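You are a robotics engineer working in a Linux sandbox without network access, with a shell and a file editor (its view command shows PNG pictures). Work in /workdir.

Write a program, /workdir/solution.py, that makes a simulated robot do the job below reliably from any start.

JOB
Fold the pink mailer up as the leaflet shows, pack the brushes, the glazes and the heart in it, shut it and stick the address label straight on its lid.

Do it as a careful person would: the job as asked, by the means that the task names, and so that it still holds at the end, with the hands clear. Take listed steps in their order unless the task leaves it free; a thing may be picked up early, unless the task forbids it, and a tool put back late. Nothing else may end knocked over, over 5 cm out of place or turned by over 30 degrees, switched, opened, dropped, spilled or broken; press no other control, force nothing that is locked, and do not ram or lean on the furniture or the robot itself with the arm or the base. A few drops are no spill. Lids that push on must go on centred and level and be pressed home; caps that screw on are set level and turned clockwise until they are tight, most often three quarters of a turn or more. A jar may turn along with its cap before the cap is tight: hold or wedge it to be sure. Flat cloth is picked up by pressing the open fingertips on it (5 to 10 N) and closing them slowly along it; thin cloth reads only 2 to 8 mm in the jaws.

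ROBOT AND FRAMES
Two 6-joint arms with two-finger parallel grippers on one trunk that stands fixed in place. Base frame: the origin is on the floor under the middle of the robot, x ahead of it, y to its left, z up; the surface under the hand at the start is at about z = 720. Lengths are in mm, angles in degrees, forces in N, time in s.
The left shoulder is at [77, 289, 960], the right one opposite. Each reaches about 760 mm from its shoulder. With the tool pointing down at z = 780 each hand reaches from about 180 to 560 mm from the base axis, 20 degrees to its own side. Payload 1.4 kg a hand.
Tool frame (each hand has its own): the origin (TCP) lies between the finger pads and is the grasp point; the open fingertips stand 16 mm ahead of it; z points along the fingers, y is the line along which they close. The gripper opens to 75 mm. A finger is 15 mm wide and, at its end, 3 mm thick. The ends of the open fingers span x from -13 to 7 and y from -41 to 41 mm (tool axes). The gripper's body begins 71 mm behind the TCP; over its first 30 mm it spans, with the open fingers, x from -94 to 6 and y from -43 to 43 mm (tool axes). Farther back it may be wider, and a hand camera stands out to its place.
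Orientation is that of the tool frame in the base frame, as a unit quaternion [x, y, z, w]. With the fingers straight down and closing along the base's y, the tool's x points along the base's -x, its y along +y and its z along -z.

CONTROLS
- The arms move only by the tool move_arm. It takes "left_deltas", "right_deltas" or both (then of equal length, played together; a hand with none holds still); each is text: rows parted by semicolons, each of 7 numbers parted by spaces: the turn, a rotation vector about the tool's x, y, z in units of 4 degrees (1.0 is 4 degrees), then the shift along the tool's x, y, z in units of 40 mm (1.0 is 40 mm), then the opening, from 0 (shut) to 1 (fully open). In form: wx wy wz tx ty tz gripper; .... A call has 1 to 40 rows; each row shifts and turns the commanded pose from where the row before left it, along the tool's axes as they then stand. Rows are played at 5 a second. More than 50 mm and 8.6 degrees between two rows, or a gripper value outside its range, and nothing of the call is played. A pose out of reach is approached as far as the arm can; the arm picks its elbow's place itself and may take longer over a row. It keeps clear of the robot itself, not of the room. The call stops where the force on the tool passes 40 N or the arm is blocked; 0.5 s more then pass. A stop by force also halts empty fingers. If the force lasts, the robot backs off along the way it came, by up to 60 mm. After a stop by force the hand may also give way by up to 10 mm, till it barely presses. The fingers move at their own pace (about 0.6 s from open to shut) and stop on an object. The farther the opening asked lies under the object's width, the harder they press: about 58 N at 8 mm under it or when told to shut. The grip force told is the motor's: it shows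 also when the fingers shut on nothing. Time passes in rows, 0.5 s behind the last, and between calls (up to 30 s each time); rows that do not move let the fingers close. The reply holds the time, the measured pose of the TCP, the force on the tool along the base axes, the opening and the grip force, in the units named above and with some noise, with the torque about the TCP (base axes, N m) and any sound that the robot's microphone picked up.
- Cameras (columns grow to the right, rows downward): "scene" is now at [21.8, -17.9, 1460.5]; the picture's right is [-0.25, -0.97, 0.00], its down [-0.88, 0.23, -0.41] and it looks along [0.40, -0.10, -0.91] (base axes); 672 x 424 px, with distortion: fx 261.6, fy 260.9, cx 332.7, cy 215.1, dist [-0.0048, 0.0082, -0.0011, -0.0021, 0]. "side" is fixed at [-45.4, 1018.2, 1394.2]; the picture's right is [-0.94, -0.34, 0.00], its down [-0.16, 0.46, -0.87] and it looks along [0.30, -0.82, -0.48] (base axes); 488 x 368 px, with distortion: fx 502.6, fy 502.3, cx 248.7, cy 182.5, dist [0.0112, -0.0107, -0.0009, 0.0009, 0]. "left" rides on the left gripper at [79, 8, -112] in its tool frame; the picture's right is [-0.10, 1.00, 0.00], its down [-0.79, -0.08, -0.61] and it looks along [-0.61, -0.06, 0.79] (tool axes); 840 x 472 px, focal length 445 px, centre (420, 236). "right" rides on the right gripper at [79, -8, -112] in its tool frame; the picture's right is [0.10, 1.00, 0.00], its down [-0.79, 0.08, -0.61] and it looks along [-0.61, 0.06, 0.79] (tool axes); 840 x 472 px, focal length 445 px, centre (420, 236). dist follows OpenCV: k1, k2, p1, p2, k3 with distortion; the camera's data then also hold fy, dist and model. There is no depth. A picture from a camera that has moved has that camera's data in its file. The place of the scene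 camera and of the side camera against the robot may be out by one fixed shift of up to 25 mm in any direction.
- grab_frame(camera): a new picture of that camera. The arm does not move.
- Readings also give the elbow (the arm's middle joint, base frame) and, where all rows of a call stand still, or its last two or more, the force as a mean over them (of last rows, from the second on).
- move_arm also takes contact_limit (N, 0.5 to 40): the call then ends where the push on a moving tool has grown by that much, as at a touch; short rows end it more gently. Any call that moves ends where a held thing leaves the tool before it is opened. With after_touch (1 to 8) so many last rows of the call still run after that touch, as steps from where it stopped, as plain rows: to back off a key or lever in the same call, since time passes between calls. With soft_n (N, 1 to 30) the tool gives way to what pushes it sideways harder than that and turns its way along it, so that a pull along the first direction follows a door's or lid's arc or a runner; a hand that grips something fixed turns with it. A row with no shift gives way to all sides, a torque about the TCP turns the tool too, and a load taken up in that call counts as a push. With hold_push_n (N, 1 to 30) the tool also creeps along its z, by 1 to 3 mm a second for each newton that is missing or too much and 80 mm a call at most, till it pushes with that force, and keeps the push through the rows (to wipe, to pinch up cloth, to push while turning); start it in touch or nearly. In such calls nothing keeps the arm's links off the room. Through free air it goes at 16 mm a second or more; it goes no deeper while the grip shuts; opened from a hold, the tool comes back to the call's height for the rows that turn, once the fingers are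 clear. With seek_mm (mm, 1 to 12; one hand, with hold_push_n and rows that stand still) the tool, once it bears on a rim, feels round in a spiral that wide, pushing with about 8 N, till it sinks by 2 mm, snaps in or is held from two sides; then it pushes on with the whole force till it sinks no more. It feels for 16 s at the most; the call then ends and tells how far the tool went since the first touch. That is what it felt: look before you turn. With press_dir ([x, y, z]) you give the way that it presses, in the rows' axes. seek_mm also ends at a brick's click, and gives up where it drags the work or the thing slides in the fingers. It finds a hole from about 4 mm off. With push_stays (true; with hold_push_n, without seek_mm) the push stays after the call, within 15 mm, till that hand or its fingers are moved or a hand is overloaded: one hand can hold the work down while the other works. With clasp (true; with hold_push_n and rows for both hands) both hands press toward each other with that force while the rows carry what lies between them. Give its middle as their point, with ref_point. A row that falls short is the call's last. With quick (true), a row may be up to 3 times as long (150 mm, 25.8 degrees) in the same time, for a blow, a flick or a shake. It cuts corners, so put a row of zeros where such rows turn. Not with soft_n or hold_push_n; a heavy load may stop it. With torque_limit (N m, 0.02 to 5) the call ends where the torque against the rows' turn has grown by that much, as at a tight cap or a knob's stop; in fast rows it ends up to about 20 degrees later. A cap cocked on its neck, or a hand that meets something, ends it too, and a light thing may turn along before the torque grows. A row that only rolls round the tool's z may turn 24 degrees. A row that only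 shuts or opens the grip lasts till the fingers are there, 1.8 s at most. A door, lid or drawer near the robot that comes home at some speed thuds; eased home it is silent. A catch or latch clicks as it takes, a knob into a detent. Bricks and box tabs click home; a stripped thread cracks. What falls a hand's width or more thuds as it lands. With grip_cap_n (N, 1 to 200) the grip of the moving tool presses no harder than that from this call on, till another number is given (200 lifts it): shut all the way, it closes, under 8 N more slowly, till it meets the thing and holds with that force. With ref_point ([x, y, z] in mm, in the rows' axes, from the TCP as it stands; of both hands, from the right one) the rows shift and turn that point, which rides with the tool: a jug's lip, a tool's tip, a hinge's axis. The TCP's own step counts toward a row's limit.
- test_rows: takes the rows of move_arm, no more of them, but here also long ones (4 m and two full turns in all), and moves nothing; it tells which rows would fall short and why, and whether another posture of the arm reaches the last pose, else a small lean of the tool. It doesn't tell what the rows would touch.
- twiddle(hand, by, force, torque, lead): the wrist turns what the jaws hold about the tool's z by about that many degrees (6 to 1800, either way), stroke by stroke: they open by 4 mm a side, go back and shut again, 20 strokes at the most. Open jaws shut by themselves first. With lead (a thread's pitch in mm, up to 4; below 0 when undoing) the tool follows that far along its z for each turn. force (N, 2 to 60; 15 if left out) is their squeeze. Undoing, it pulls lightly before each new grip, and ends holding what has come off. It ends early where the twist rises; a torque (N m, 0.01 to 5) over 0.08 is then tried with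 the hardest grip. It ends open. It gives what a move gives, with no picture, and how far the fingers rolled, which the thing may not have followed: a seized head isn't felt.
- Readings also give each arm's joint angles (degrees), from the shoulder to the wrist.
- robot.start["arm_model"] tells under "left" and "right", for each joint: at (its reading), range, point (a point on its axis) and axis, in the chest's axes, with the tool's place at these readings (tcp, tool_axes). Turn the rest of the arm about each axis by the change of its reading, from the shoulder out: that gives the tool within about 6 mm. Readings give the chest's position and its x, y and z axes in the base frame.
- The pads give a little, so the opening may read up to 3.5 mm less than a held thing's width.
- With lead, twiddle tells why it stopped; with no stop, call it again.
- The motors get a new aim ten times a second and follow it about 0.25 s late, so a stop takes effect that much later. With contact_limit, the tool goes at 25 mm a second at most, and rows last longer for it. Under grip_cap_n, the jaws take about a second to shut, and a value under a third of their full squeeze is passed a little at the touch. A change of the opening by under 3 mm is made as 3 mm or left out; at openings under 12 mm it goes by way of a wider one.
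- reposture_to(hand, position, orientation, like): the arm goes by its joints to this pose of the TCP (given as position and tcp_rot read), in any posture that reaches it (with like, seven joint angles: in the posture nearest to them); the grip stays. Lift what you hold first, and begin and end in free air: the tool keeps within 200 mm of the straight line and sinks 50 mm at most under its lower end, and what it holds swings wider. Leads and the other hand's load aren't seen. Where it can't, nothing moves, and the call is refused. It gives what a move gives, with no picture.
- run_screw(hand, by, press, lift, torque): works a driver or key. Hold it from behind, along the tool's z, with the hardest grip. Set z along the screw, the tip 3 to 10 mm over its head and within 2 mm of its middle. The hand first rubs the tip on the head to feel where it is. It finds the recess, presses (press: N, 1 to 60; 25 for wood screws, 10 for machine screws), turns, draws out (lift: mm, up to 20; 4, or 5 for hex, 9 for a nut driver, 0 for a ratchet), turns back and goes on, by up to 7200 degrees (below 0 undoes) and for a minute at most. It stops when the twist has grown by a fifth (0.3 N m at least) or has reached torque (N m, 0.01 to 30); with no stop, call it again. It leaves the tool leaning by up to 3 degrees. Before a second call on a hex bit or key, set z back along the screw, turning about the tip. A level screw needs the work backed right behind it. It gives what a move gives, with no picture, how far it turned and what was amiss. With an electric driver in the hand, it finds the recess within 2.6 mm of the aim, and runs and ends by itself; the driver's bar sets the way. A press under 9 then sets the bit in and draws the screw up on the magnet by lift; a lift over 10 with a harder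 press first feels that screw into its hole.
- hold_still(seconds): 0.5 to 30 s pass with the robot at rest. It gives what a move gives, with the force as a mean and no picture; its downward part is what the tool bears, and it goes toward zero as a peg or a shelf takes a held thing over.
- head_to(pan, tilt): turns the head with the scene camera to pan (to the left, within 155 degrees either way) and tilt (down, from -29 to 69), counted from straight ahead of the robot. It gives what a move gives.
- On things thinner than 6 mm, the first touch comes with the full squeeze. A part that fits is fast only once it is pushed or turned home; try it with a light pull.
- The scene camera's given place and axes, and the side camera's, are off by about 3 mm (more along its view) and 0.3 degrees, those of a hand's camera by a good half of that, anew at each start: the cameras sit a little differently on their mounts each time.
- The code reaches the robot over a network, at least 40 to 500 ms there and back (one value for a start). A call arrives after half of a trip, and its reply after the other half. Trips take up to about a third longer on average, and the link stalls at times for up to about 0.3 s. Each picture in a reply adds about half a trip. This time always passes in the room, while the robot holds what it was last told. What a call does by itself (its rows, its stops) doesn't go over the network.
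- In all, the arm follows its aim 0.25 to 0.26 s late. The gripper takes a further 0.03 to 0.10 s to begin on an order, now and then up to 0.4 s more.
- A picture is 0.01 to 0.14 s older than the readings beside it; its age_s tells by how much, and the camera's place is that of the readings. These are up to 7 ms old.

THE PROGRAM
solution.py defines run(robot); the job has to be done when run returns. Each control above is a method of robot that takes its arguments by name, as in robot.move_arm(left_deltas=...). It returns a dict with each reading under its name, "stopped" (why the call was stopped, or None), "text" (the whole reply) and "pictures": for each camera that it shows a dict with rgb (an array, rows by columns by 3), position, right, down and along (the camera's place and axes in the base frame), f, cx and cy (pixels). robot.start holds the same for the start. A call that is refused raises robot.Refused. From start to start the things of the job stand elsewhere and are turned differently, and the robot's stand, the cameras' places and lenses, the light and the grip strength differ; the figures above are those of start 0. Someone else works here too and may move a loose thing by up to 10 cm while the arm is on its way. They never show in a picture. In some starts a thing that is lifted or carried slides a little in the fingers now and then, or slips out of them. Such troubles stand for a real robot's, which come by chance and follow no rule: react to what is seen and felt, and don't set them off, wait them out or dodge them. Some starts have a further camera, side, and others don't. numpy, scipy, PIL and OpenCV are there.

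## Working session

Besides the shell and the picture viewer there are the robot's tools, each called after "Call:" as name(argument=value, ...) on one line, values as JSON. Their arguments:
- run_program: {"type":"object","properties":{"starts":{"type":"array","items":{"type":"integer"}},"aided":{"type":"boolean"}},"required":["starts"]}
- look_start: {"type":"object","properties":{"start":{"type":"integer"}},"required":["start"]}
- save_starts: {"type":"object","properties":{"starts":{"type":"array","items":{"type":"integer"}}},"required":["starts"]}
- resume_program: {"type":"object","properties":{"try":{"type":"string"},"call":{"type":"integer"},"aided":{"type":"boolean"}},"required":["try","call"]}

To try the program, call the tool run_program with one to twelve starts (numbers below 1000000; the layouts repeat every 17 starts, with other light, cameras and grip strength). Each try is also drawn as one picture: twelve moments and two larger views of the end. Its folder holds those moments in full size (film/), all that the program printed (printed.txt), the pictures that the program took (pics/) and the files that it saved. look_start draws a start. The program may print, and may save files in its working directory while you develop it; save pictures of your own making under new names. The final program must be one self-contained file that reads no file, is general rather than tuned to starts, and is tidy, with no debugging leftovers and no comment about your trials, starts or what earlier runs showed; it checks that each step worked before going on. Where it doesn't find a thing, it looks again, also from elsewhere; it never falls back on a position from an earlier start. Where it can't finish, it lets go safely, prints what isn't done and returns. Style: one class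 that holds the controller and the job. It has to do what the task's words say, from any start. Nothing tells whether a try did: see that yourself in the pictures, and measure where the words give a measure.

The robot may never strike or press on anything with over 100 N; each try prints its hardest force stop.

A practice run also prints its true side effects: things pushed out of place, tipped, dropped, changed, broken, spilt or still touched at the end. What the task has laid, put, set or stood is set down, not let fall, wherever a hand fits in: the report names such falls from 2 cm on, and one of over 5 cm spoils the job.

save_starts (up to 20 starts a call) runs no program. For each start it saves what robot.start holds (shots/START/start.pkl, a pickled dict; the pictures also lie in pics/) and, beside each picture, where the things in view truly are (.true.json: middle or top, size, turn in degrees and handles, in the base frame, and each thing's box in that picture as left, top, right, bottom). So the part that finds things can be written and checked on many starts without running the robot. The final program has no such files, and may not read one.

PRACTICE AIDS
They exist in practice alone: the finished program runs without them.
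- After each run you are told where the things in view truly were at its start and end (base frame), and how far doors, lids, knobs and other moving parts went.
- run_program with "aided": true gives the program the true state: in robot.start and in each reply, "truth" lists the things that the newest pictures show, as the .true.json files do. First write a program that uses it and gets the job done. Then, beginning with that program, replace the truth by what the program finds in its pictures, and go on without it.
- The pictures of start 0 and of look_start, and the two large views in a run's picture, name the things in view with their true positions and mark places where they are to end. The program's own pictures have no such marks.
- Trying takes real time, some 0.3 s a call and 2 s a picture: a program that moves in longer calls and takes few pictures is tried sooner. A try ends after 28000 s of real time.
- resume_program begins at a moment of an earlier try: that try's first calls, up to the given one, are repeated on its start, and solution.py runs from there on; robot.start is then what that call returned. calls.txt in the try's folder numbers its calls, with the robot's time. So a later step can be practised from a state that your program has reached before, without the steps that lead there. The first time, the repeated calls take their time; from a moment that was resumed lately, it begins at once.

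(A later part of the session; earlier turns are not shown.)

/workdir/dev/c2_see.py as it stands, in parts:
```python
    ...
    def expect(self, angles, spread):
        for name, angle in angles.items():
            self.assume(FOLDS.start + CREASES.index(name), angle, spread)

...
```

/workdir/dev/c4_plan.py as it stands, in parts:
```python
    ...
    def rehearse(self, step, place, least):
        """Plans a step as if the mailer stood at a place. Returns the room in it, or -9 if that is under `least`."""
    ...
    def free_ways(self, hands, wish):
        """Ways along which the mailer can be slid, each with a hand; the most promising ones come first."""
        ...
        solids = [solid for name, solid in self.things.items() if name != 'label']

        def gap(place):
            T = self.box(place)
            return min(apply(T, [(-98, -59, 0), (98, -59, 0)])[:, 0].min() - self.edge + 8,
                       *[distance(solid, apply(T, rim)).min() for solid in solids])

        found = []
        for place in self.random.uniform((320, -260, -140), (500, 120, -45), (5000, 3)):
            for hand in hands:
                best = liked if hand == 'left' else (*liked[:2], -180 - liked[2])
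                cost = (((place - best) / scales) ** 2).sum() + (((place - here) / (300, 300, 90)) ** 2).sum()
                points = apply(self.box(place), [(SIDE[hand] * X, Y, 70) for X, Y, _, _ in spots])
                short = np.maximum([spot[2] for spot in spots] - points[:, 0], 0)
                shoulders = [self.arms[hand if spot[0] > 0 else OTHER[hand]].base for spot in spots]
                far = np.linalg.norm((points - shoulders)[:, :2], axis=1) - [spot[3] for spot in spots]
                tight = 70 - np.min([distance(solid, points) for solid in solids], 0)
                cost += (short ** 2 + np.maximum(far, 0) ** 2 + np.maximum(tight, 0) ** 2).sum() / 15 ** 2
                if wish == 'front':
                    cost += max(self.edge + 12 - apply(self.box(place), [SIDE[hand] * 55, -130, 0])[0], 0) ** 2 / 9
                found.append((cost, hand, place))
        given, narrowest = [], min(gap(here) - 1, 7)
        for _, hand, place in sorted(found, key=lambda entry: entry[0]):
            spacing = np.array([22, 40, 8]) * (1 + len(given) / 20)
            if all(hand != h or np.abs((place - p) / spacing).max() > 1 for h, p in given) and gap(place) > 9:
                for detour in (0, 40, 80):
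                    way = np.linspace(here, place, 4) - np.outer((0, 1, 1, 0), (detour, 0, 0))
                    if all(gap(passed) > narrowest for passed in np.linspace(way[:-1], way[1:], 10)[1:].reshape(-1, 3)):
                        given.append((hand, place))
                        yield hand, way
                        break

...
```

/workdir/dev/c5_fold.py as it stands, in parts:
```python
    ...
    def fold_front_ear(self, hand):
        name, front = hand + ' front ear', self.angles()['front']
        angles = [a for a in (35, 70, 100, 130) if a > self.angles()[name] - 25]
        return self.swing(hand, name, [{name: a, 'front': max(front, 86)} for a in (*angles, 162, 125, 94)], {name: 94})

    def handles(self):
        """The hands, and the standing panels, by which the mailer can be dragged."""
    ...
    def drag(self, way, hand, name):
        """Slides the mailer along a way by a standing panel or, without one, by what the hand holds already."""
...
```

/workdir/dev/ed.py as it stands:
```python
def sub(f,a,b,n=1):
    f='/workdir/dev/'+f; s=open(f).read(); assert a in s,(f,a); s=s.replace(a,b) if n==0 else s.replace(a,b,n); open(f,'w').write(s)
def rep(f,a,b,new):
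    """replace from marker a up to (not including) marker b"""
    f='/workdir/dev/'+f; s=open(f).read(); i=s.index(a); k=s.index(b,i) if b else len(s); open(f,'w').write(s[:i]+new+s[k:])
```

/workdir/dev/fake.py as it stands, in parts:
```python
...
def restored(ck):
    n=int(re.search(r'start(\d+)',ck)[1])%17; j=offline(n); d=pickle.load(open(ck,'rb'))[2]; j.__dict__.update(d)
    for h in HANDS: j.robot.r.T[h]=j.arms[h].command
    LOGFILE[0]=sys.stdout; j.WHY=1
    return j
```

View /workdir/runs/090_start91/film.png

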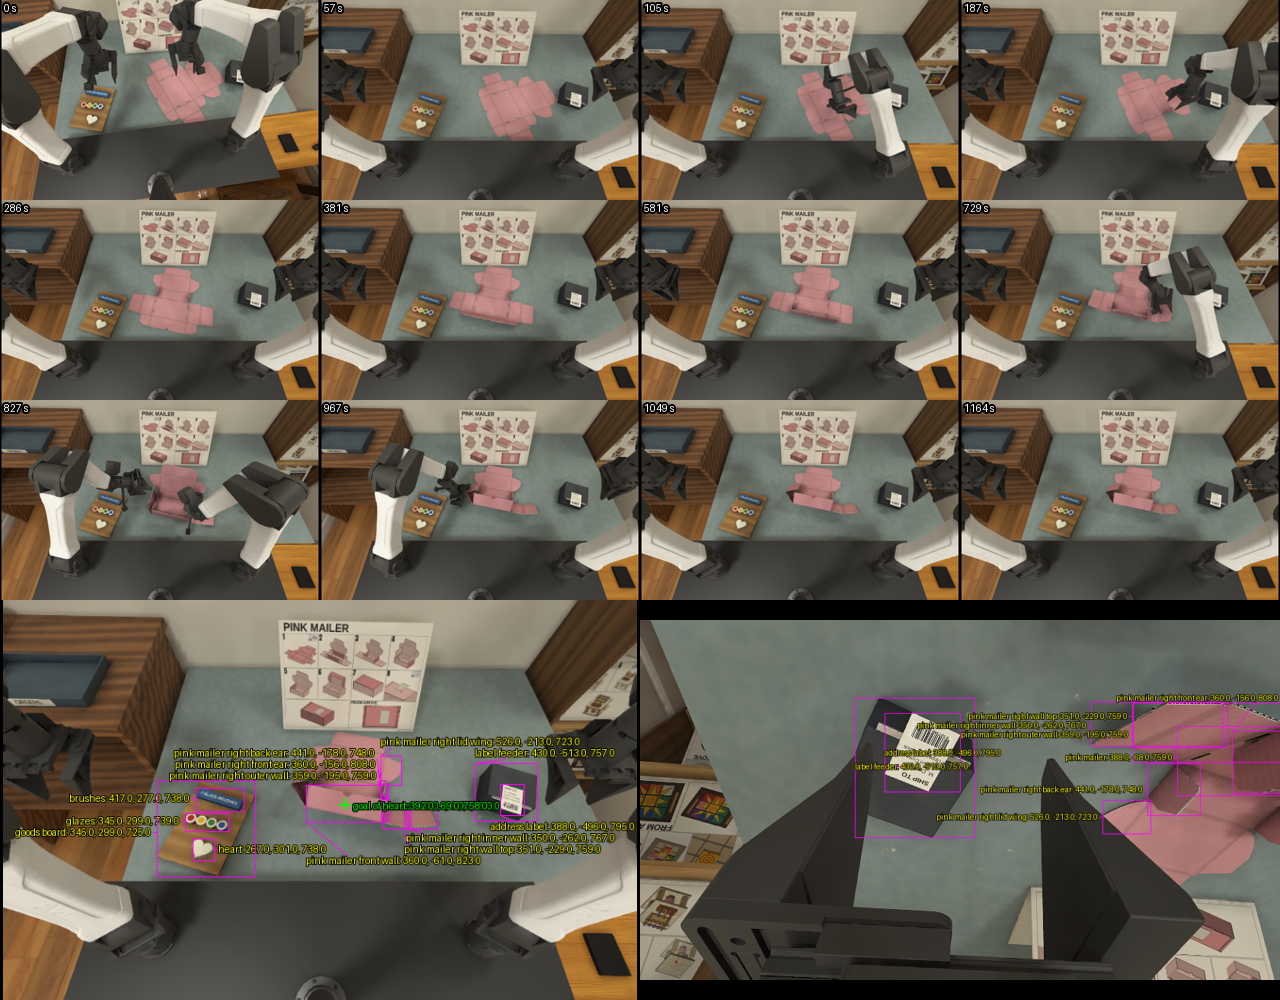

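```bash
cd /workdir/runs/090_start91; ls film; ls pics | grep png | tail -32 | tr '\n' ' '; grep -vn move_arm calls.txt | tail -32 | cut -d: -f2 | tr '\n' ';'; cat ../../dev/mk.sh; cat ../../dev/e51.py; cat ../../dev/dry.py
```

```text
00_0s.png
01_57s.png
02_105s.png
03_187s.png
04_286s.png
05_381s.png
06_581s.png
07_729s.png
08_827s.png
09_967s.png
10_1049s.png
11_1164s.png
033_right.png 056_right.png 080_scene.png 083_right.png 096_scene.png 098_left.png 118_left.png 140_scene.png 142_left.png 189_scene.png 191_right.png 209_scene.png 211_left.png 234_scene.png 236_right.png 259_scene.png 261_left.png 280_right.png 299_right.png 313_scene.png 320_right.png 329_scene.png 331_left.png 340_scene.png 414_scene.png 418_scene.png 426_scene.png 431_scene.png 436_scene.png 441_scene.png 446_scene.png 451_scene.png 154 367.7 s hold_still;160 380.5 s grab_frame;162 389.5 s grab_frame;169 432.3 s hold_still;170 462.9 s hold_still;171 493.5 s hold_still;176 506.4 s grab_frame;178 516.5 s grab_frame;190 562.7 s hold_still;199 581.4 s grab_frame;201 592.0 s grab_frame;213 638.5 s hold_still;222 656.3 s grab_frame;224 661.8 s grab_frame;236 687.4 s hold_still;242 702.7 s grab_frame;254 729.3 s hold_still;260 749.4 s grab_frame;273 776.1 s grab_frame;280 796.0 s grab_frame;289 811.7 s grab_frame;291 815.9 s grab_frame;300 827.3 s grab_frame;307 837.8 s hold_still;372 940.6 s grab_frame;376 967.2 s grab_frame;384 982.7 s grab_frame;389 1016.0 s grab_frame;394 1049.4 s grab_frame;399 1082.7 s grab_frame;404 1116.0 s grab_frame;409 1149.3 s grab_frame;#!/bin/bash
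cd /workdir/dev; cat c[0-9]_*.py harness.py $1 > ../solution.py; python3 -m py_compile ../solution.py
CK=None
def experiment(j):
    j.survey(); j.say('surveyed'); j.mark('cal')
    pickle.dump(dict(things=j.things,places=j.places,edge=j.edge,x=j.x),open('world.pkl','wb'))
    T=j.robot.truth
    if T:
        m=T['pink mailer']; G=j.box()@inverse(pose([*m['centre'][:2],720],rz(m['yaw'])))
        for n,k in (('brushes','brushes'),('glazes','glazes'),('heart','heart'),('board','goods board'),('label','address label')):
            if k in T:
                t=T[k]; log('ERR',n,difference(j.places[n],G@pose([*t['centre'][:2],t['foot_top_z'][1]],rz(t['yaw']-90*(n=='heart'))))[[0,1,2,5]])
    log('edge',j.edge,'leaflet',j.places['leaflet'][:3,3],{h:j.things[h+' furniture'].T[1,3] for h in HANDS})
    j.fold(); j.fill(); j.shut(); j.label(); j.snap('scene'); j.say('DONE'); print('done',j.label_off)
exec(open('/workdir/dev/fake.py').read())
for n in sys.argv[1:]:
    LOGFILE[0]=open(f'/tmp/dry{n}.txt','w')
    j=offline(int(n)); j.WHY=int(os.environ.get('WHY',0))
    try: j.survey(); j.fold(); j.fill(); j.shut(); j.label(); log('DONE')
    except Failed as e: log('FAILED',e,where(e))
```

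```bash
cd /workdir/runs/090_start91; python3 -c "
from PIL import Image
fs=['pics/329_scene.png','pics/340_scene.png','pics/414_scene.png','pics/418_scene.png','pics/426_scene.png','film/08_827s.png']
W=Image.new('RGB',(1500,760))
for k,f in enumerate(fs):
    im=Image.open(f).convert('RGB'); w,h=im.size
    c=im.crop((int(w*0.33),int(h*0.25),int(w*0.73),int(h*0.73))).resize((500,380),Image.LANCZOS); W.paste(c,(k%3*500,k//3*380))
W.save('/tmp/m.png')"; sed -n 292,384p calls.txt | awk '{printf "%s:%s ", $1,$2}'
```

```text
292:817.8 293:818.6 294:819.4 295:820.2 296:821.4 297:823.8 298:825.4 299:827.2 300:827.3 301:829.6 302:831.2 303:832.8 304:834.0 305:835.7 306:836.7 307:837.8 308:839.1 309:840.5 310:842.1 311:843.6 312:844.9 313:845.9 314:846.7 315:847.9 316:848.9 317:850.5 318:852.1 319:853.7 320:855.3 321:856.9 322:858.5 323:860.1 324:861.7 325:862.9 326:863.9 327:865.5 328:867.1 329:868.8 330:870.4 331:872.0 332:873.6 333:875.2 334:876.2 335:877.2 336:878.2 337:879.8 338:881.4 339:883.0 340:884.6 341:886.2 342:887.8 343:889.4 344:890.4 345:891.4 346:892.4 347:894.0 348:895.6 349:897.2 350:898.8 351:900.4 352:902.0 353:903.6 354:904.6 355:906.1 356:907.2 357:908.9 358:910.5 359:912.1 360:913.7 361:915.2 362:916.9 363:918.4 364:919.5 365:921.0 366:924.1 367:930.1 368:933.5 369:934.5 370:936.3 371:940.6 372:940.6 373:962.9 374:966.1 375:967.1 376:967.2 377:971.4 378:972.4 379:974.2 380:978.0 381:978.8 382:979.6 383:982.6 384:982.7 
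```

View /tmp/m.png

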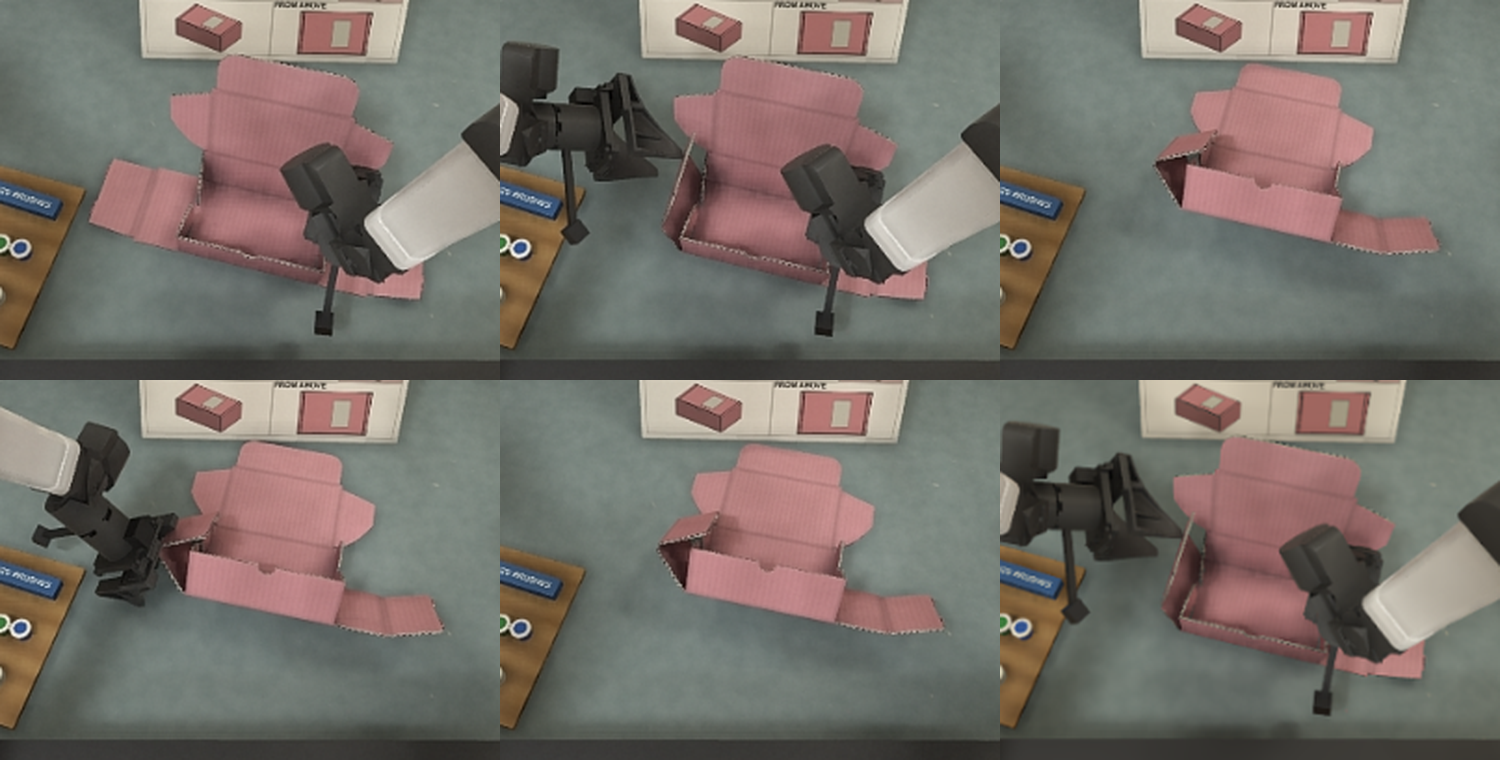

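```bash
cd /workdir
bash dev/mk.sh e51.py; cp solution.py dev/sol_091.py
```

```text
(no output)
```

Call:
run_program(starts=[88,89,91], aided=true)

```text
start 88: the program ran to its end; ended at 2387 s after 995 calls; force stops 0; side effects: none; picture: runs/091_start88/film.png
truly, at the start (base frame, mm): pink mailer middle [310.0, -84.0, 721.0], turned -59.0 degrees; brushes middle [257.0, 235.0, 738.0], turned 176.0 degrees; pink mailer inside top [314.0, -82.0, 723.0], turned -59.0 degrees; glazes middle [261.0, 310.0, 739.0], turned -179.0 degrees; heart middle [244.0, 387.0, 738.0], turned 172.0 degrees; address label middle [289.0, -422.0, 795.0], turned -89.0 degrees; pink mailer front wall middle [233.0, -131.0, 721.0], turned to 0.0 degrees (shut 90.0, open 0.0); pink mailer left front ear middle [171.0, -27.0, 721.0], turned to -0.0 degrees (shut 90.0, open 0.0); pink mailer left outer wall middle [243.0, 27.0, 721.0], turned to -0.0 degrees (shut 90.0, open 0.0); pink mailer back wall middle [388.0, -37.0, 721.0], turned to -0.0 degrees (shut 90.0, open 0.0); pink mailer right front ear middle [297.0, -234.0, 721.0], turned to -0.0 degrees (shut 90.0, open 0.0); pink mailer left wall top middle [225.0, 57.0, 721.0], turned to -0.0 degrees (shut 90.0, open 0.0); pink mailer right outer wall middle [378.0, -195.0, 721.0], turned to -0.0 degrees (shut 90.0, open 0.0); pink mailer left back ear middle [323.0, 66.0, 721.0], turned to 0.0 degrees (shut 90.0, open 0.0); pink mailer left inner wall middle [207.0, 86.0, 721.0], turned to 0.0 degrees (shut 90.0, open 0.0); goods board middle [261.0, 310.0, 725.0], turned 178.0 degrees
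truly, at the end (base frame, mm): pink mailer middle [438.0, -58.0, 721.0], turned -90.0 degrees; brushes middle [481.0, -56.0, 731.0], turned -90.0 degrees; pink mailer inside top [442.0, -58.0, 723.0], turned -90.0 degrees; glazes middle [453.0, -55.0, 732.0], turned -90.0 degrees; heart middle [415.0, -60.0, 731.0], turned 88.0 degrees; address label middle [435.0, -84.0, 784.0], turned -89.0 degrees; label feeder middle [334.0, -421.0, 757.0], turned -89.0 degrees; goods board middle [261.0, 310.0, 725.0], turned 178.0 degrees; pink mailer right wall top middle [438.0, -153.0, 785.0], turned to 86.7 degrees (shut 90.0, open 0.0); pink mailer right front ear middle [405.0, -153.0, 752.0], turned to 89.8 degrees (shut 90.0, open 0.0); pink mailer right outer wall middle [438.0, -157.0, 753.0], turned to 89.6 degrees (shut 90.0, open 0.0); pink mailer right inner wall middle [438.0, -149.0, 754.0], turned to 92.6 degrees (shut 90.0, open 0.0); pink mailer right lid wing middle [438.0, -143.0, 759.0], turned to 94.5 degrees (shut 90.0, open 0.0); pink mailer right back ear middle [470.0, -153.0, 751.0], turned to 90.0 degrees (shut 90.0, open 0.0)
truly, parts that move: pink mailer front wall turns from 90 (shut) to 0 (open) degrees: 0 at the start, 0 to 139 on the way, 89.2 at the end; pink mailer left front ear turns from 90 (shut) to 0 (open) degrees: -0 at the start, -6.4 to 161.7 on the way, 89.5 at the end; pink mailer left outer wall turns from 90 (shut) to 0 (open) degrees: -0 at the start, -0.1 to 91.6 on the way, 89.6 at the end; pink mailer back wall turns from 90 (shut) to 0 (open) degrees: -0 at the start, -0.1 to 91.2 on the way, 91.2 at the end; pink mailer right front ear turns from 90 (shut) to 0 (open) degrees: -0 at the start, -6.4 to 161.9 on the way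, 89.8 at the end; pink mailer left wall top turns from 90 (shut) to 0 (open) degrees: -0 at the start, -4.4 to 91.9 on the way, 91.3 at the end; pink mailer right outer wall turns from 90 (shut) to 0 (open) degrees: -0 at the start, -0.1 to 90.6 on the way, 89.6 at the end; pink mailer left back ear turns from 90 (shut) to 0 (open) degrees: 0 at the start, 0 to 172 on the way, 89.5 at the end
done (np.float64(6.364179083528307), np.float64(2.236298669957753e-16))

start 89: the program ran to its end; ended at 1660 s after 729 calls; force stops 0; side effects: none; picture: runs/091_start89/film.png
truly, at the start (base frame, mm): pink mailer middle [225.0, 38.0, 721.0], turned -92.0 degrees; brushes middle [341.0, 430.0, 738.0], turned -91.0 degrees; pink mailer inside top [228.0, 38.0, 723.0], turned -92.0 degrees; glazes middle [266.0, 429.0, 739.0], turned -86.0 degrees; heart middle [191.0, 407.0, 738.0], turned -95.0 degrees; address label middle [285.0, -314.0, 795.0], turned -108.0 degrees; goods board middle [266.0, 429.0, 725.0], turned -89.0 degrees; pink mailer back wall middle [315.0, 34.0, 721.0], turned to -0.0 degrees (shut 90.0, open 0.0); pink mailer left back ear middle [319.0, 155.0, 721.0], turned to 0.0 degrees (shut 90.0, open 0.0); pink mailer lid middle [404.0, 30.0, 721.0], turned to 0.0 degrees (shut 90.0, open 0.0); pink mailer right back ear middle [308.0, -87.0, 721.0], turned to -0.0 degrees (shut 90.0, open 0.0); pink mailer left outer wall middle [230.0, 168.0, 721.0], turned to -0.0 degrees (shut 90.0, open 0.0); pink mailer right outer wall middle [219.0, -92.0, 721.0], turned to -0.0 degrees (shut 90.0, open 0.0); pink mailer front wall middle [134.0, 42.0, 721.0], turned to 0.0 degrees (shut 90.0, open 0.0); pink mailer left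 lid wing middle [409.0, 141.0, 721.0], turned to 0.0 degrees (shut 90.0, open 0.0); pink mailer right lid wing middle [400.0, -80.0, 721.0], turned to 0.0 degrees (shut 90.0, open 0.0)
truly, at the end (base frame, mm): pink mailer middle [407.0, -19.0, 721.0], turned -95.0 degrees; brushes middle [450.0, -22.0, 731.0], turned 86.0 degrees; pink mailer inside top [411.0, -19.0, 723.0], turned -95.0 degrees; glazes middle [423.0, -21.0, 732.0], turned 86.0 degrees; heart middle [386.0, -18.0, 731.0], turned 85.0 degrees; address label middle [408.0, -42.0, 784.0], turned -94.0 degrees; goods board middle [266.0, 429.0, 725.0], turned -89.0 degrees; label feeder middle [328.0, -328.0, 757.0], turned -108.0 degrees; pink mailer right wall top middle [400.0, -114.0, 784.0], turned to 91.8 degrees (shut 90.0, open 0.0); pink mailer right front ear middle [367.0, -111.0, 752.0], turned to 89.5 degrees (shut 90.0, open 0.0); pink mailer right outer wall middle [400.0, -117.0, 753.0], turned to 89.6 degrees (shut 90.0, open 0.0); pink mailer right inner wall middle [400.0, -110.0, 753.0], turned to 87.6 degrees (shut 90.0, open 0.0); pink mailer right lid wing middle [401.0, -105.0, 759.0], turned to 91.9 degrees (shut 90.0, open 0.0); pink mailer right back ear middle [432.0, -116.0, 751.0], turned to 89.6 degrees (shut 90.0, open 0.0)
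truly, parts that move: pink mailer back wall turns from 90 (shut) to 0 (open) degrees: -0 at the start, -0.4 to 91.2 on the way, 91.2 at the end; pink mailer left back ear turns from 90 (shut) to 0 (open) degrees: 0 at the start, 0 to 172 on the way, 89.5 at the end; pink mailer lid turns from 90 (shut) to 0 (open) degrees: 0 at the start, -57.5 to 91.1 on the way, 91.1 at the end; pink mailer right back ear turns from 90 (shut) to 0 (open) degrees: -0 at the start, -0 to 172 on the way, 89.6 at the end; pink mailer left outer wall turns from 90 (shut) to 0 (open) degrees: -0 at the start, -0 to 91.6 on the way, 89.6 at the end; pink mailer right outer wall turns from 90 (shut) to 0 (open) degrees: -0 at the start, -0.3 to 90.5 on the way, 89.6 at the end; pink mailer front wall turns from 90 (shut) to 0 (open) degrees: 0 at the start, 0 to 139.7 on the way, 89.2 at the end; pink mailer left lid wing turns from 90 (shut) to 0 (open) degrees: 0 at the start, 0 to 157.3 on the way, 92.4 at the end
done (np.float64(0.6969239601872464), np.float64(0.4999999999999999))

start 91: the program ran to its end; ended at 1715 s after 741 calls; force stops 0; side effects: none; picture: runs/091_start91/film.png
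truly, at the start (base frame, mm): pink mailer middle [389.0, -146.0, 721.0], turned -160.0 degrees; brushes middle [417.0, 277.0, 738.0], turned -109.0 degrees; pink mailer inside top [391.0, -150.0, 723.0], turned -160.0 degrees; glazes middle [345.0, 299.0, 739.0], turned -104.0 degrees; heart middle [267.0, 301.0, 738.0], turned -113.0 degrees; address label middle [388.0, -496.0, 795.0], turned -112.0 degrees; pink mailer back wall middle [420.0, -231.0, 721.0], turned to -0.0 degrees (shut 90.0, open 0.0); pink mailer right outer wall middle [267.0, -190.0, 721.0], turned to -0.0 degrees (shut 90.0, open 0.0); pink mailer front wall middle [358.0, -61.0, 721.0], turned to 0.0 degrees (shut 90.0, open 0.0); goods board middle [345.0, 299.0, 725.0], turned -107.0 degrees; pink mailer right back ear middle [306.0, -271.0, 721.0], turned to 0.0 degrees (shut 90.0, open 0.0); pink mailer right front ear middle [245.0, -104.0, 721.0], turned to -0.0 degrees (shut 90.0, open 0.0); pink mailer right wall top middle [234.0, -202.0, 721.0], turned to -0.0 degrees (shut 90.0, open 0.0); pink mailer left outer wall middle [511.0, -101.0, 721.0], turned to -0.0 degrees (shut 90.0, open 0.0); pink mailer right inner wall middle [202.0, -214.0, 721.0], turned to -0.0 degrees (shut 90.0, open 0.0); pink mailer left back ear middle [534.0, -188.0, 721.0], turned to 0.0 degrees (shut 90.0, open 0.0)
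truly, at the end (base frame, mm): pink mailer middle [409.0, -60.0, 721.0], turned -76.0 degrees; brushes middle [450.0, -46.0, 731.0], turned 104.0 degrees; pink mailer inside top [413.0, -59.0, 723.0], turned -76.0 degrees; glazes middle [424.0, -56.0, 732.0], turned 104.0 degrees; heart middle [388.0, -67.0, 731.0], turned 102.0 degrees; address label middle [415.0, -83.0, 784.0], turned -76.0 degrees; label feeder middle [430.0, -513.0, 757.0], turned -112.0 degrees; goods board middle [345.0, 299.0, 725.0], turned -107.0 degrees; pink mailer right wall top middle [431.0, -153.0, 785.0], turned to 89.9 degrees (shut 90.0, open 0.0); pink mailer right front ear middle [399.0, -160.0, 752.0], turned to 89.9 degrees (shut 90.0, open 0.0); pink mailer right outer wall middle [432.0, -156.0, 753.0], turned to 89.6 degrees (shut 90.0, open 0.0); pink mailer right inner wall middle [431.0, -149.0, 754.0], turned to 89.5 degrees (shut 90.0, open 0.0); pink mailer right lid wing middle [430.0, -143.0, 759.0], turned to 93.7 degrees (shut 90.0, open 0.0); pink mailer right back ear middle [463.0, -145.0, 751.0], turned to 89.9 degrees (shut 90.0, open 0.0)
truly, parts that move: pink mailer back wall turns from 90 (shut) to 0 (open) degrees: -0 at the start, -0.1 to 91.2 on the way, 91.2 at the end; pink mailer right outer wall turns from 90 (shut) to 0 (open) degrees: -0 at the start, -0.1 to 90.5 on the way, 89.6 at the end; pink mailer front wall turns from 90 (shut) to 0 (open) degrees: 0 at the start, 0 to 138.4 on the way, 89.2 at the end; pink mailer right back ear turns from 90 (shut) to 0 (open) degrees: 0 at the start, 0 to 172 on the way, 89.9 at the end; pink mailer right front ear turns from 90 (shut) to 0 (open) degrees: -0 at the start, -5.4 to 162 on the way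, 89.9 at the end; pink mailer right wall top turns from 90 (shut) to 0 (open) degrees: -0 at the start, -0.3 to 90.1 on the way, 89.9 at the end; pink mailer left outer wall turns from 90 (shut) to 0 (open) degrees: -0 at the start, -0.6 to 92.1 on the way, 89.6 at the end; pink mailer right inner wall turns from 90 (shut) to 0 (open) degrees: -0 at the start, -0 to 134 on the way, 89.5 at the end
done (np.float64(1.3595366150782024), np.float64(0.5000000000000004))
```

```bash
cd /workdir; cp dev/final_v1.py solution.py; ls runs/091_start89 | tr '\n' ' '; grep -E "rehearsed|STEP|dragged|TROUBLE" runs/091_start89/log.txt | cut -c1-140 | head -50
```

```text
calls.txt ck_bending_the_back_ear_by_80_degrees.pkl ck_bending_the_flap_by_68_degrees.pkl ck_bending_the_front_by_38_degrees.pkl ck_bending_the_front_by_66_degrees.pkl ck_bending_the_front_ear_by_80_degrees.pkl ck_bending_the_inner_by_9_degrees.pkl ck_bending_the_lid_by_80_degrees.pkl ck_bending_the_wing_by_80_degrees.pkl ck_cal.pkl ck_laying_the_label.pkl ck_packed_brushes.pkl ck_packed_glazes.pkl ck_packed_heart.pkl ck_pressing_the_label_on.pkl ck_tray.pkl ck_wall0.pkl ck_wall1.pkl ck_wall2.pkl data.pkl film film.png log.txt pics printed.txt solution.py world.pkl   rehearsed back ear left [215.6  40.9 -92.4] 1.08 False
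#62 t158 STEP bending the back ear by 80 degrees | box[223, 35, 722] y-93 t0 lbe98 | off [-8.7  3.4  0.2]  
  rehearsed back ear right [214.3  38.4 -92.8] 1.05 False
#101 t247 STEP bending the back ear by 80 degrees | box[223, 44, 722] y-92 t0 lbe98 rbe98 | off [-9.   2.2  0.3]  
  rehearsed front left [214.   46.2 -91.7] -9.00 False
  rehearsed front right [214.   46.2 -91.7] -9.00 False
  rehearsed front right [ 380.7  -19.1 -132.6] 2.60 True
#112 t271 dragged r miss[-2.2  0.   0.8] F[-2  2  3] o2 | box[390, -20, 722] y-133 t0 rbe96
#162 t369 STEP bending the front by 38 degrees | box[396, -29, 722] y-132 t0 F46 lbe98 rbe96 | off [-9.   4.3 -0. ]  
  rehearsed overfold left [ 387.   -24.7 -132. ] -9.00 False
  rehearsed overfold right [ 387.   -24.7 -132. ] 1.59 False
#178 t495 STEP bending the front by 66 degrees | box[396, -29, 722] y-132 t0 F80 lbe98 rbe96 | off [-9.4  4.7 -0.3] F-4 
  rehearsed front ear left [ 386.6  -24.3 -132.3] 1.20 False
#201 t571 STEP bending the front ear by 80 degrees | box[396, -28, 722] y-132 t0 F83 lfe94 lbe98 rbe96 | off [-8.6  3.7 -0.2] F-10 
  rehearsed front ear right [ 387.4  -24.3 -132.2] -9.00 False
  rehearsed front ear right [320.7  72.2 -45.1] 1.35 True
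#212 t603 dragged r miss[-2.2 -1.5 -0.7] F[ 0 -1 -2] o2 | box[328, 71, 724] y-45 t1 rbe97
#239 t682 STEP bending the front ear by 80 degrees | box[329, 71, 721] y-45 t0 F83 lfe94 lbe98 rfe94 rbe97 | off [-8.2  2.   0.4] F-10 
  rehearsed side left [320.8  73.  -44.6] 0.47 False
  rehearsed side right [320.8  73.  -44.6] 1.31 False
#257 t728 STEP bending the inner by 9 degrees | box[322, 81, 722] y-46 t0 F83 lfe94 lbe98 rfe94 rbe97 ri15 | off [-0.3 -8.   1.4] F-10 
  rehearsed side left [321.7  73.  -44.6] 0.55 False
  rehearsed side left [ 324.   -7. -108.] 1.55 True
#268 t753 dragged r miss[1.4 0.7 0.3] F[ 0  0 -2] o2 | box[324, 0, 725] y-109 t2 rbe98
#290 t802 STEP bending the inner by 9 degrees | box[324, -1, 722] y-109 t0 F83 lfe94 lbe98 rfe94 rbe98 li14 ri15 | off [-8.5  6.  -0.3] F-10
  rehearsed back left [ 315.5    5.  -109.3] 0.64 False
  rehearsed back right [ 315.5    5.  -109.3] 0.77 False
#305 t840 STEP roll | box[324, -1, 722] y-109 t0 F83 B30 lfe94 lbe98 rfe94 rbe92 li11 ri15 | off [-8.6  3.5  0.3] F-10 
  rehearsed first wall left [ 315.4    2.5 -108.7] -9.00 False
  rehearsed first wall left [401.4 -18.4 -94.6] 1.02 True
#310 t855 dragged r miss[-0.7 -0.5 -1.5] F[-3  6  0] o2 | box[405, -21, 722] y-95 t0 B29
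#375 t953 STEP roll | box[407, -22, 721] y-95 t0 F87 B90 lfe89 lbe89 rfe92 rbe91 lo89 lt90 li89 ri15 | off [-8.7  4.3  0.3]  
  rehearsed second wall right [398.3 -17.7 -94.7] 0.47 False
  rehearsed second wall right [429.7 -40.7 -85.8] -9.00 False
  rehearsed second wall right [419.1   1.3 -86.1] -9.00 False
  rehearsed second wall right [391.5 -15.  -80.1] -9.00 False
  rehearsed second wall right [448.9   5.8 -84.7] -9.00 False
  rehearsed second wall right [458.9 -50.1 -92.9] -9.00 False
  rehearsed second wall right [413.3  57.2 -80. ] -9.00 False
  rehearsed second wall right [430.2 -34.6 -74.2] -9.00 False
  rehearsed second wall right [460.3 -50.7 -81.4] -9.00 False
  rehearsed second wall right [451.3  66.7 -83.1] -9.00 False
#420 t1065 STEP roll | box[407, -20, 721] y-94 t0 F88 B88 L-2 lfe89 lbe89 rfe89 rbe89 lo89 lt90 li89 ro89 rt91 ri87 | off [-8.9  3.6 -0.1]  
  rehearsed lid left [398.1 -16.4 -94.1] 1.08 False
#447 t1132 STEP bending the wing by 80 degrees | box[407, -20, 721] y-94 t0 F89 B89 lfe89 lbe89 rfe89 rbe89 lo89 lt90 li89 ro89 rt91 ri87 lw
  rehearsed lid right [398.  -16.1 -94.1] 0.76 False
#473 t1197 STEP bending the wing by 80 degrees | box[407, -20, 721] y-94 t0 F89 B89 lfe89 lbe89 rfe89 rbe89 lo89 lt90 li89 ro89 rt91 ri87 lw
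  rehearsed lid left [397.9 -16.2 -94.1] 1.26 False
#501 t1254 STEP bending the flap by 68 degrees | box[410, -20, 721] y-96 t0 F89 B89 L-31 T80 lfe89 lbe89 rfe89 rbe89 lo89 lt90 li89 ro89 rt9
  rehearsed lid left [401.2 -16.1 -95.9] 1.04 False
```

```bash
cd /workdir/dev; sed -n 1,110p c4_plan.py
```

```text
    # ------------------------------------------------------------ planning

    def balls(self, hand, q, opening):
        """Centres and radii of balls that cover a hand and its forearm, and their z in the tool's frame."""
        T, p, axes = self.chain(hand, q)
        shape = np.vstack([hand_shape(opening), self.arms[hand].cargo])
        centres = shape[:, :3] @ np.swapaxes(T[..., :3, :3], -1, -2) + T[..., None, :3, 3]
        wrist, out, along = p[..., 4, :], -SIDE[hand] * axes[..., 4, :], axes[..., 5, :]
        motor = [wrist + 73 * out + x * along + y * np.cross(out, along) for x, y in disc(21)[::4]]
        arm = [*motor, wrist + 40 * out, wrist, *np.linspace(p[..., 3, :], p[..., 2, :], 6)]
        radii = np.r_[shape[:, 3], np.full(len(motor), 14), 34, 36, 42, 38, 38, 40, 44, 50]
        return np.concatenate([centres, np.stack(arm, -2)], -2), radii, np.r_[shape[:, 2], np.full(len(arm), -200)]

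    def true_joints(self, hand, T):
        """The joint angles that an arm without errors would need for true poses, and the margin left."""
        errors = self.x[ERRORS[hand]]
        base, more = self.flaws(hand, errors, np.array([0, -5, -1, -0.5, 0, 0]))
        q, margin = self.solve(hand, inverse(base) @ T)
        limits = self.arms[hand].limits + more[:, None]
        return q, np.minimum(margin + 3, np.minimum(q - limits[:, 0], limits[:, 1] - q).min(-1))

    def occupied(self, hand, poses, opening):
        """Balls (x, y, z, radius) that cover a hand at true poses."""
        centres, radii, _ = self.balls(hand, self.true_joints(hand, np.array(poses))[0], opening)
        centres = apply(self.flaws(hand, self.x[ERRORS[hand]], np.zeros(6))[0], centres)
        return np.concatenate([np.c_[c, radii] for c in centres])

    def off_body(self, hand, q, opening):
        """How much nearer to its body the robot would let a hand come that is told to take these joint angles."""
        centres, radii, z = self.balls(hand, q, opening)
        gap = np.minimum(distance(PLATE, centres), np.where(z > -200, distance(SHOULDERS[hand], centres), 99))
        return (gap - radii).min(-1) - self.aloof

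    def clearance(self, hand, q, opening, folds=None, touch=False, ignore=(), avoid=None, force=0):
        """How freely a hand stands at these joint angles: 0 is in touch, 1 and more is ample room.

        With `touch` the fingertips may touch the mailer ('card') or the table too ('all').
        `avoid` holds the balls of the other arm. To press down with a `force`, the arm needs room to be commanded further.
        """
        centres, radii, z = self.balls(hand, q, opening)
        centres = apply(self.flaws(hand, self.x[ERRORS[hand]], np.zeros(6))[0], centres)
        wanted = np.clip(2 + 0.11 * (TIP - z), 2 if touch else 5, 14)
        gap = centres[..., 2] - TABLE
        box = (folds or {}).get('box', self.box())
        for name, T in panel_poses({**self.angles(), **(folds or {})}).items():
            if name not in ignore:
                HULLS[name].T = box @ T
                gap = np.minimum(gap, distance(HULLS[name], centres))
        if touch:
            gap[..., z > 5] = 99 if touch == 'all' else centres[..., z > 5, 2] - TABLE
        plate = distance(PLATE, centres) - np.where((z < -40) & (z > -120), 15, 6)
        gap, close = np.minimum(gap, plate), (plate - radii).min(-1) < 70
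        for name, solid in self.things.items():
            if name not in ignore and distance(solid, centres[:, 0]).min() < 550 - 250 * (name in GOODS):
                gap = np.minimum(gap, distance(solid, centres))
        if avoid is None:
            other = OTHER[hand]
            avoid = self.occupied(other, [self.arms[other].goal], self.arms[other].grip * 75)
        near = np.flatnonzero(((avoid[:, :3] + avoid[:, 3:] + 95 > centres.min((0, 1)))
                               & (avoid[:, :3] - avoid[:, 3:] - 95 < centres.max((0, 1)))).all(1))
        for part in np.array_split(near, 1 + len(near) // 100) if len(near) else ():
            gaps = cdist(centres.reshape(-1, 3), avoid[part, :3]) - avoid[part, 3]
            gap = np.minimum(gap, gaps.min(1).reshape(gap.shape) - self.apart)
        room = ((gap - radii) / wanted).min(-1)
        q = q - self.x[ERRORS[hand]][:6]
        if close.any():
            room[close] = np.minimum(room[close], self.off_body(hand, q[close], opening) / 7)
        if force:
            q = q + self.strain(hand, q, (0, 0, -force))
            margin = np.minimum(q - self.arms[hand].limits[:, 0], self.arms[hand].limits[:, 1] - q).min(-1)
            spare = np.minimum(margin, self.off_body(hand, q, opening) + 6) / 8
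            room = np.minimum(room, np.maximum(spare, 0.4 + 0.03 * spare))
        return room

    def choose(self, hand, plan, ranges, stages, merit=None, avoid=None, jumps=None):
        """The values for which a plan's poses are in reach and have the most room.

        `plan` turns values into one pose for each stage. A range is (lowest, preferred, highest).
        A stage holds the arguments of `clearance`. `merit` rates values on the same scale as room.
        """
        low, liked, high = np.array(ranges, float).T
        span = np.maximum(high - low, 1e-6)
        values = low + span * self.random.random((100 * len(low), len(low)))
        values[0] = liked
        kept = []
        for spread in np.geomspace(0.2, 0.015, 2 * len(low)):
            q, margin = self.true_joints(hand, np.array([plan(*v) for v in values]))
            jump = np.abs(np.diff(q, axis=1))[:, jumps or slice(None)].max((1, 2), initial=0)
            room = np.minimum(margin.min(1) / 8, (100 - jump) / 8)
            if merit:
                room = np.minimum(room, [merit(*v) for v in values])
            worth = np.argsort(-room)[:150]
            room[np.setdiff1d(np.arange(len(room)), worth)] = -99
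            for k, stage in enumerate(stages):
                room[worth] = np.minimum(room[worth], self.clearance(hand, q[worth, k], avoid=avoid, **stage))
            score = np.minimum(room, 1 + 0.03 * np.minimum(room, 3)) - 0.8 * (((values - liked) / span) ** 2).sum(1)
            kept = sorted(kept + list(zip(score, room, values.tolist())), reverse=True)[:5]
            values = np.array([v for _, _, v in kept]).repeat(12, 0)
            values = np.clip(values + spread * span * self.random.normal(size=values.shape), low, high)
        self.chosen(hand, plan, stages, avoid, *kept[0][1:])
        if kept[0][1] < self.least:
            raise Failed(f'there is no room for the {hand} hand')
        self.room = min(self.room, kept[0][1])
        return kept[0][2]

    def route(self, hand, T, opening):
        """Joint angles along a clear way to a pose. Where it begins or ends close to something, it soon gains room."""
        arm = self.arms[hand]
```

```bash
cd /workdir/dev; cat > /tmp/t2.py <<'EOF'
exec(open('/workdir/dev/fake.py').read())
j=restored('/workdir/runs/091_start89/ck_bending_the_front_by_66_degrees.pkl'); j.WHY=0
j.expect({'left front ear':94},3)
x0=j.x.copy()
print('edge',j.edge,{n:np.round(p[:3,3]) for n,p in j.places.items()})
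for d in [(0,0,0),(0,3,0),(3,3,0),(-3,0,1),(3,-3,-1)]:
    j.x=x0.copy(); j.x[:3]+=d; t=time.process_time()
    ways=list(islice(j.free_ways(['right'],'front ear'),26))
    print(d,len(ways),'%.1fs'%(time.process_time()-t))
    here=j.x[:3].copy()
    for hand,way in ways[:26]:
        r=j.rehearse(j.fold_front_ear(hand),way[-1],0.1)
        dr=[round(j.rehearse(j.drag(way,*h),here,0.1),2) for h in j.handles()] if r>0 else None
        print('   ',np.round(way[-1]),np.round(way[1]-np.linspace(way[0],way[-1],4)[1]),round(r,2),dr)
EOF
python3 /tmp/t2.py 2>&1 | grep -v "chosen\|^ *no " | head -70
```

```text
edge 5 {'leaflet': array([629.,  -7., 720.]), 'feeder': array([ 278., -310.,  795.]), 'glazes': array([257., 430., 748.]), 'label': array([ 278., -310.,  795.]), 'board': array([257., 430., 730.]), 'brushes': array([332., 433., 746.]), 'heart': array([182., 424., 747.])}
(0, 0, 0) 10 2.7s
    [322.  73. -46.] [-80.   0.   0.] 1.21 [np.float64(3.02), np.float64(2.14), np.float64(2.09), np.float64(2.88)]
    [ 376.  -16. -131.] [0. 0. 0.] -9.0 None
    [ 383.   29. -139.] [0. 0. 0.] -9.0 None
    [ 323.    8. -110.] [0. 0. 0.] -9.0 None
    [ 358.   37. -128.] [0. 0. 0.] -9.0 None
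    [ 348.  -25. -124.] [0. 0. 0.] -9.0 None
    [ 353.   94. -131.] [0. 0. 0.] -9.0 None
    [ 327.   29. -125.] [0. 0. 0.] -9.0 None
    [ 321.  117. -121.] [0. 0. 0.] -9.0 None
    [ 323.   23. -139.] [0. 0. 0.] -9.0 None
(0, 3, 0) 9 2.8s
    [322.  32. -46.] [-80.   0.   0.] 1.52 [np.float64(3.04), np.float64(2.06), np.float64(3.02), np.float64(3.0)]
    [ 325.   -8. -109.] [0. 0. 0.] -9.0 None
    [ 372.    1. -132.] [0. 0. 0.] -9.0 None
    [ 363.  -47. -131.] [0. 0. 0.] -9.0 None
    [ 375.   58. -138.] [0. 0. 0.] -9.0 None
    [ 343.   15. -124.] [0. 0. 0.] -9.0 None
    [ 324.   76. -117.] [0. 0. 0.] -9.0 None
    [ 352.  117. -131.] [0. 0. 0.] -9.0 None
    [ 335.   51. -137.] [0. 0. 0.] -9.0 None
(3, 3, 0) 10 2.8s
    [321.   9. -48.] [-80.   0.   0.] 1.18 [np.float64(3.1), np.float64(2.24), np.float64(2.91), np.float64(3.0)]
    [327.  85. -45.] [-80.   0.   0.] 1.44 [np.float64(2.92), np.float64(2.37), np.float64(2.19), np.float64(3.04)]
    [ 383.  -12. -135.] [0. 0. 0.] -9.0 None
    [ 365.   49. -130.] [0. 0. 0.] -9.0 None
    [ 326.    6. -112.] [0. 0. 0.] -9.0 None
    [ 355.   -7. -131.] [0. 0. 0.] -9.0 None
    [ 323.   59. -116.] [0. 0. 0.] -9.0 None
    [ 357.  113. -134.] [0. 0. 0.] -9.0 None
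    [ 323.   31. -128.] [0. 0. 0.] -9.0 None
    [ 324.   92. -130.] [0. 0. 0.] -9.0 None
(-3, 0, 1) 9 2.8s
    [ 390.  -45. -135.] [0. 0. 0.] -9.0 None
    [ 371.    2. -131.] [0. 0. 0.] -9.0 None
    [ 331.   -1. -113.] [0. 0. 0.] -9.0 None
    [ 358.   82. -131.] [0. 0. 0.] -9.0 None
    [ 338.   11. -124.] [0. 0. 0.] -9.0 None
    [ 327.   76. -118.] [0. 0. 0.] -9.0 None
    [ 326.  -44. -124.] [0. 0. 0.] -9.0 None
    [ 340.  -12. -137.] [0. 0. 0.] -9.0 None
    [ 326.   94. -130.] [0. 0. 0.] -9.0 None
(3, -3, -1) 9 2.7s
    [ 387.  -19. -138.] [0. 0. 0.] -9.0 None
    [ 364.  -17. -126.] [0. 0. 0.] -9.0 None
    [ 322.    1. -107.] [0. 0. 0.] -9.0 None
    [ 373.   34. -135.] [0. 0. 0.] -9.0 None
    [ 346.   31. -122.] [0. 0. 0.] -9.0 None
    [ 336.  -21. -120.] [0. 0. 0.] -9.0 None
    [ 357.   95. -132.] [0. 0. 0.] -9.0 None
    [ 327.   86. -121.] [0. 0. 0.] -9.0 None
    [ 341.   39. -136.] [0. 0. 0.] -9.0 None
```

```bash
cd /workdir/dev; cat > /tmp/t3.py <<'EOF'
from ed import *
sub('c4_plan.py',"self.random.uniform((320, -260, -140), (500, 120, -45), (5000, 3))","self.random.uniform((270, -260, -148), (500, 150, -32), (8000, 3))")
sub('c4_plan.py',"for detour in (0, 40, 80):","for detour in (0, 40, 80, 120):")
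EOF
PYTHONPATH=. python3 /tmp/t3.py; sed -i 's/for d in \[(0,0,0),(0,3,0),(3,3,0),/for d in [/' /tmp/t2.py; python3 /tmp/t2.py 2>&1 | grep -v "chosen\|^ *no " | sed 's/np.float64//g' | head -70
```

```text
edge 5 {'leaflet': array([629.,  -7., 720.]), 'feeder': array([ 278., -310.,  795.]), 'glazes': array([257., 430., 748.]), 'label': array([ 278., -310.,  795.]), 'board': array([257., 430., 730.]), 'brushes': array([332., 433., 746.]), 'heart': array([182., 424., 747.])}
(-3, 0, 1) 23 4.6s
    [304.  21. -76.] [-40.   0.   0.] 1.97 [(3.31), (2.92), (3.1), (2.91)]
    [311.   8. -62.] [-120.    0.    0.] 2.21 [(2.91), (0.46), (1.66), (0.7)]
    [321.   2. -52.] [-120.    0.    0.] 1.35 [(2.89), (0.33), (1.5), (1.07)]
    [298.  70. -71.] [-40.   0.   0.] 1.08 [(3.03), (2.92), (2.92), (2.99)]
    [283.   7. -62.] [-80.   0.   0.] 1.11 [(3.07), (1.4), (3.01), (2.01)]
    [295.  59. -60.] [-40.   0.   0.] 1.03 [(3.15), (2.85), (3.03), (3.23)]
    [283.   4. -51.] [-120.    0.    0.] 1.2 [(2.85), -9.0, (0.95), (0.46)]
    [333.  18. -39.] [-120.    0.    0.] 1.21 [(2.63), (0.19), (1.17), (1.5)]
    [345.  79. -40.] [-120.    0.    0.] 1.25 [(1.7), (0.7), (0.23), (1.7)]
    [292.  78. -47.] [-80.   0.   0.] 1.11 [(3.19), (1.08), (1.32), (2.8)]
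    [299.   8. -36.] [-120.    0.    0.] 1.15 [(2.84), -9.0, (0.71), (1.05)]
    [306.  11. -90.] [-40.   0.   0.] 1.1 [(2.98), (2.91), (3.08), (2.91)]
    [286.  99. -84.] [-40.   0.   0.] -9.0 None
    [ 383.  -15. -134.] [0. 0. 0.] -9.0 None
    [ 338.   -5. -116.] [0. 0. 0.] -9.0 None
    [ 354.   72. -128.] [0. 0. 0.] -9.0 None
    [ 308.   85. -111.] [0. 0. 0.] -9.0 None
    [ 364.   74. -144.] [0. 0. 0.] -9.0 None
    [ 294.   -4. -110.] [0. 0. 0.] -9.0 None
    [ 336.   -7. -134.] [0. 0. 0.] -9.0 None
    [ 297.  104. -129.] [0. 0. 0.] -9.0 None
    [ 290.  -20. -128.] [0. 0. 0.] -9.0 None
    [ 311.   99. -147.] [0. 0. 0.] -9.0 None
(3, -3, -1) 25 4.7s
    [309.   3. -70.] [-80.   0.   0.] 2.51 [(3.02), (2.53), (2.98), (2.56)]
    [311.  11. -80.] [-40.   0.   0.] 1.09 [(3.02), (2.66), (3.02), (2.8)]
    [307.   6. -61.] [-120.    0.    0.] 1.34 [(3.06), (0.18), (1.69), (0.76)]
    [297.  52. -66.] [-40.   0.   0.] 1.19 [(3.13), (2.69), (3.0), (3.1)]
    [280.  -3. -62.] [-120.    0.    0.] 1.8 [(2.95), -9.0, (1.5), -9.0]
    [304.  65. -56.] [-40.   0.   0.] 1.04 [(3.02), (2.68), (2.98), (2.93)]
    [303.  12. -49.] [-120.    0.    0.] 1.05 [(2.85), -9.0, (1.07), (0.89)]
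    [298.  70. -79.] [-40.   0.   0.] 1.06 [(3.27), (2.69), (2.92), (2.93)]
    [350.  55. -38.] [-120.    0.    0.] 1.42 [(2.23), (0.79), (1.01), (1.89)]
    [316.  76. -40.] [-80.   0.   0.] 1.01 [(3.01), (1.65), (1.93), (3.07)]
    [308.  10. -35.] [-120.    0.    0.] 1.09 [(2.93), -9.0, (0.89), (1.27)]
    [280.  77. -43.] [-40.   0.   0.] 1.12 [(3.14), (1.36), (1.77), (3.05)]
    [308.   1. -94.] [-40.   0.   0.] 1.04 [(3.12), (2.69), (3.06), (3.03)]
    [ 381.  -39. -131.] [0. 0. 0.] -9.0 None
    [300.  71. -99.] [-40.   0.   0.] -9.0 None
    [ 325.    0. -111.] [0. 0. 0.] -9.0 None
    [ 374.   62. -138.] [0. 0. 0.] -9.0 None
    [ 326.   85. -119.] [0. 0. 0.] -9.0 None
    [ 354.  148. -140.] [0. 0. 0.] -9.0 None
    [ 329.  -27. -127.] [0. 0. 0.] -9.0 None
    [ 279.  -51. -113.] [0. 0. 0.] -9.0 None
    [ 329.   56. -144.] [0. 0. 0.] -9.0 None
    [ 272.   39. -117.] [0. 0. 0.] -9.0 None
    [ 302.  146. -147.] [0. 0. 0.] -9.0 None
    [ 273.   50. -135.] [0. 0. 0.] -9.0 None
```

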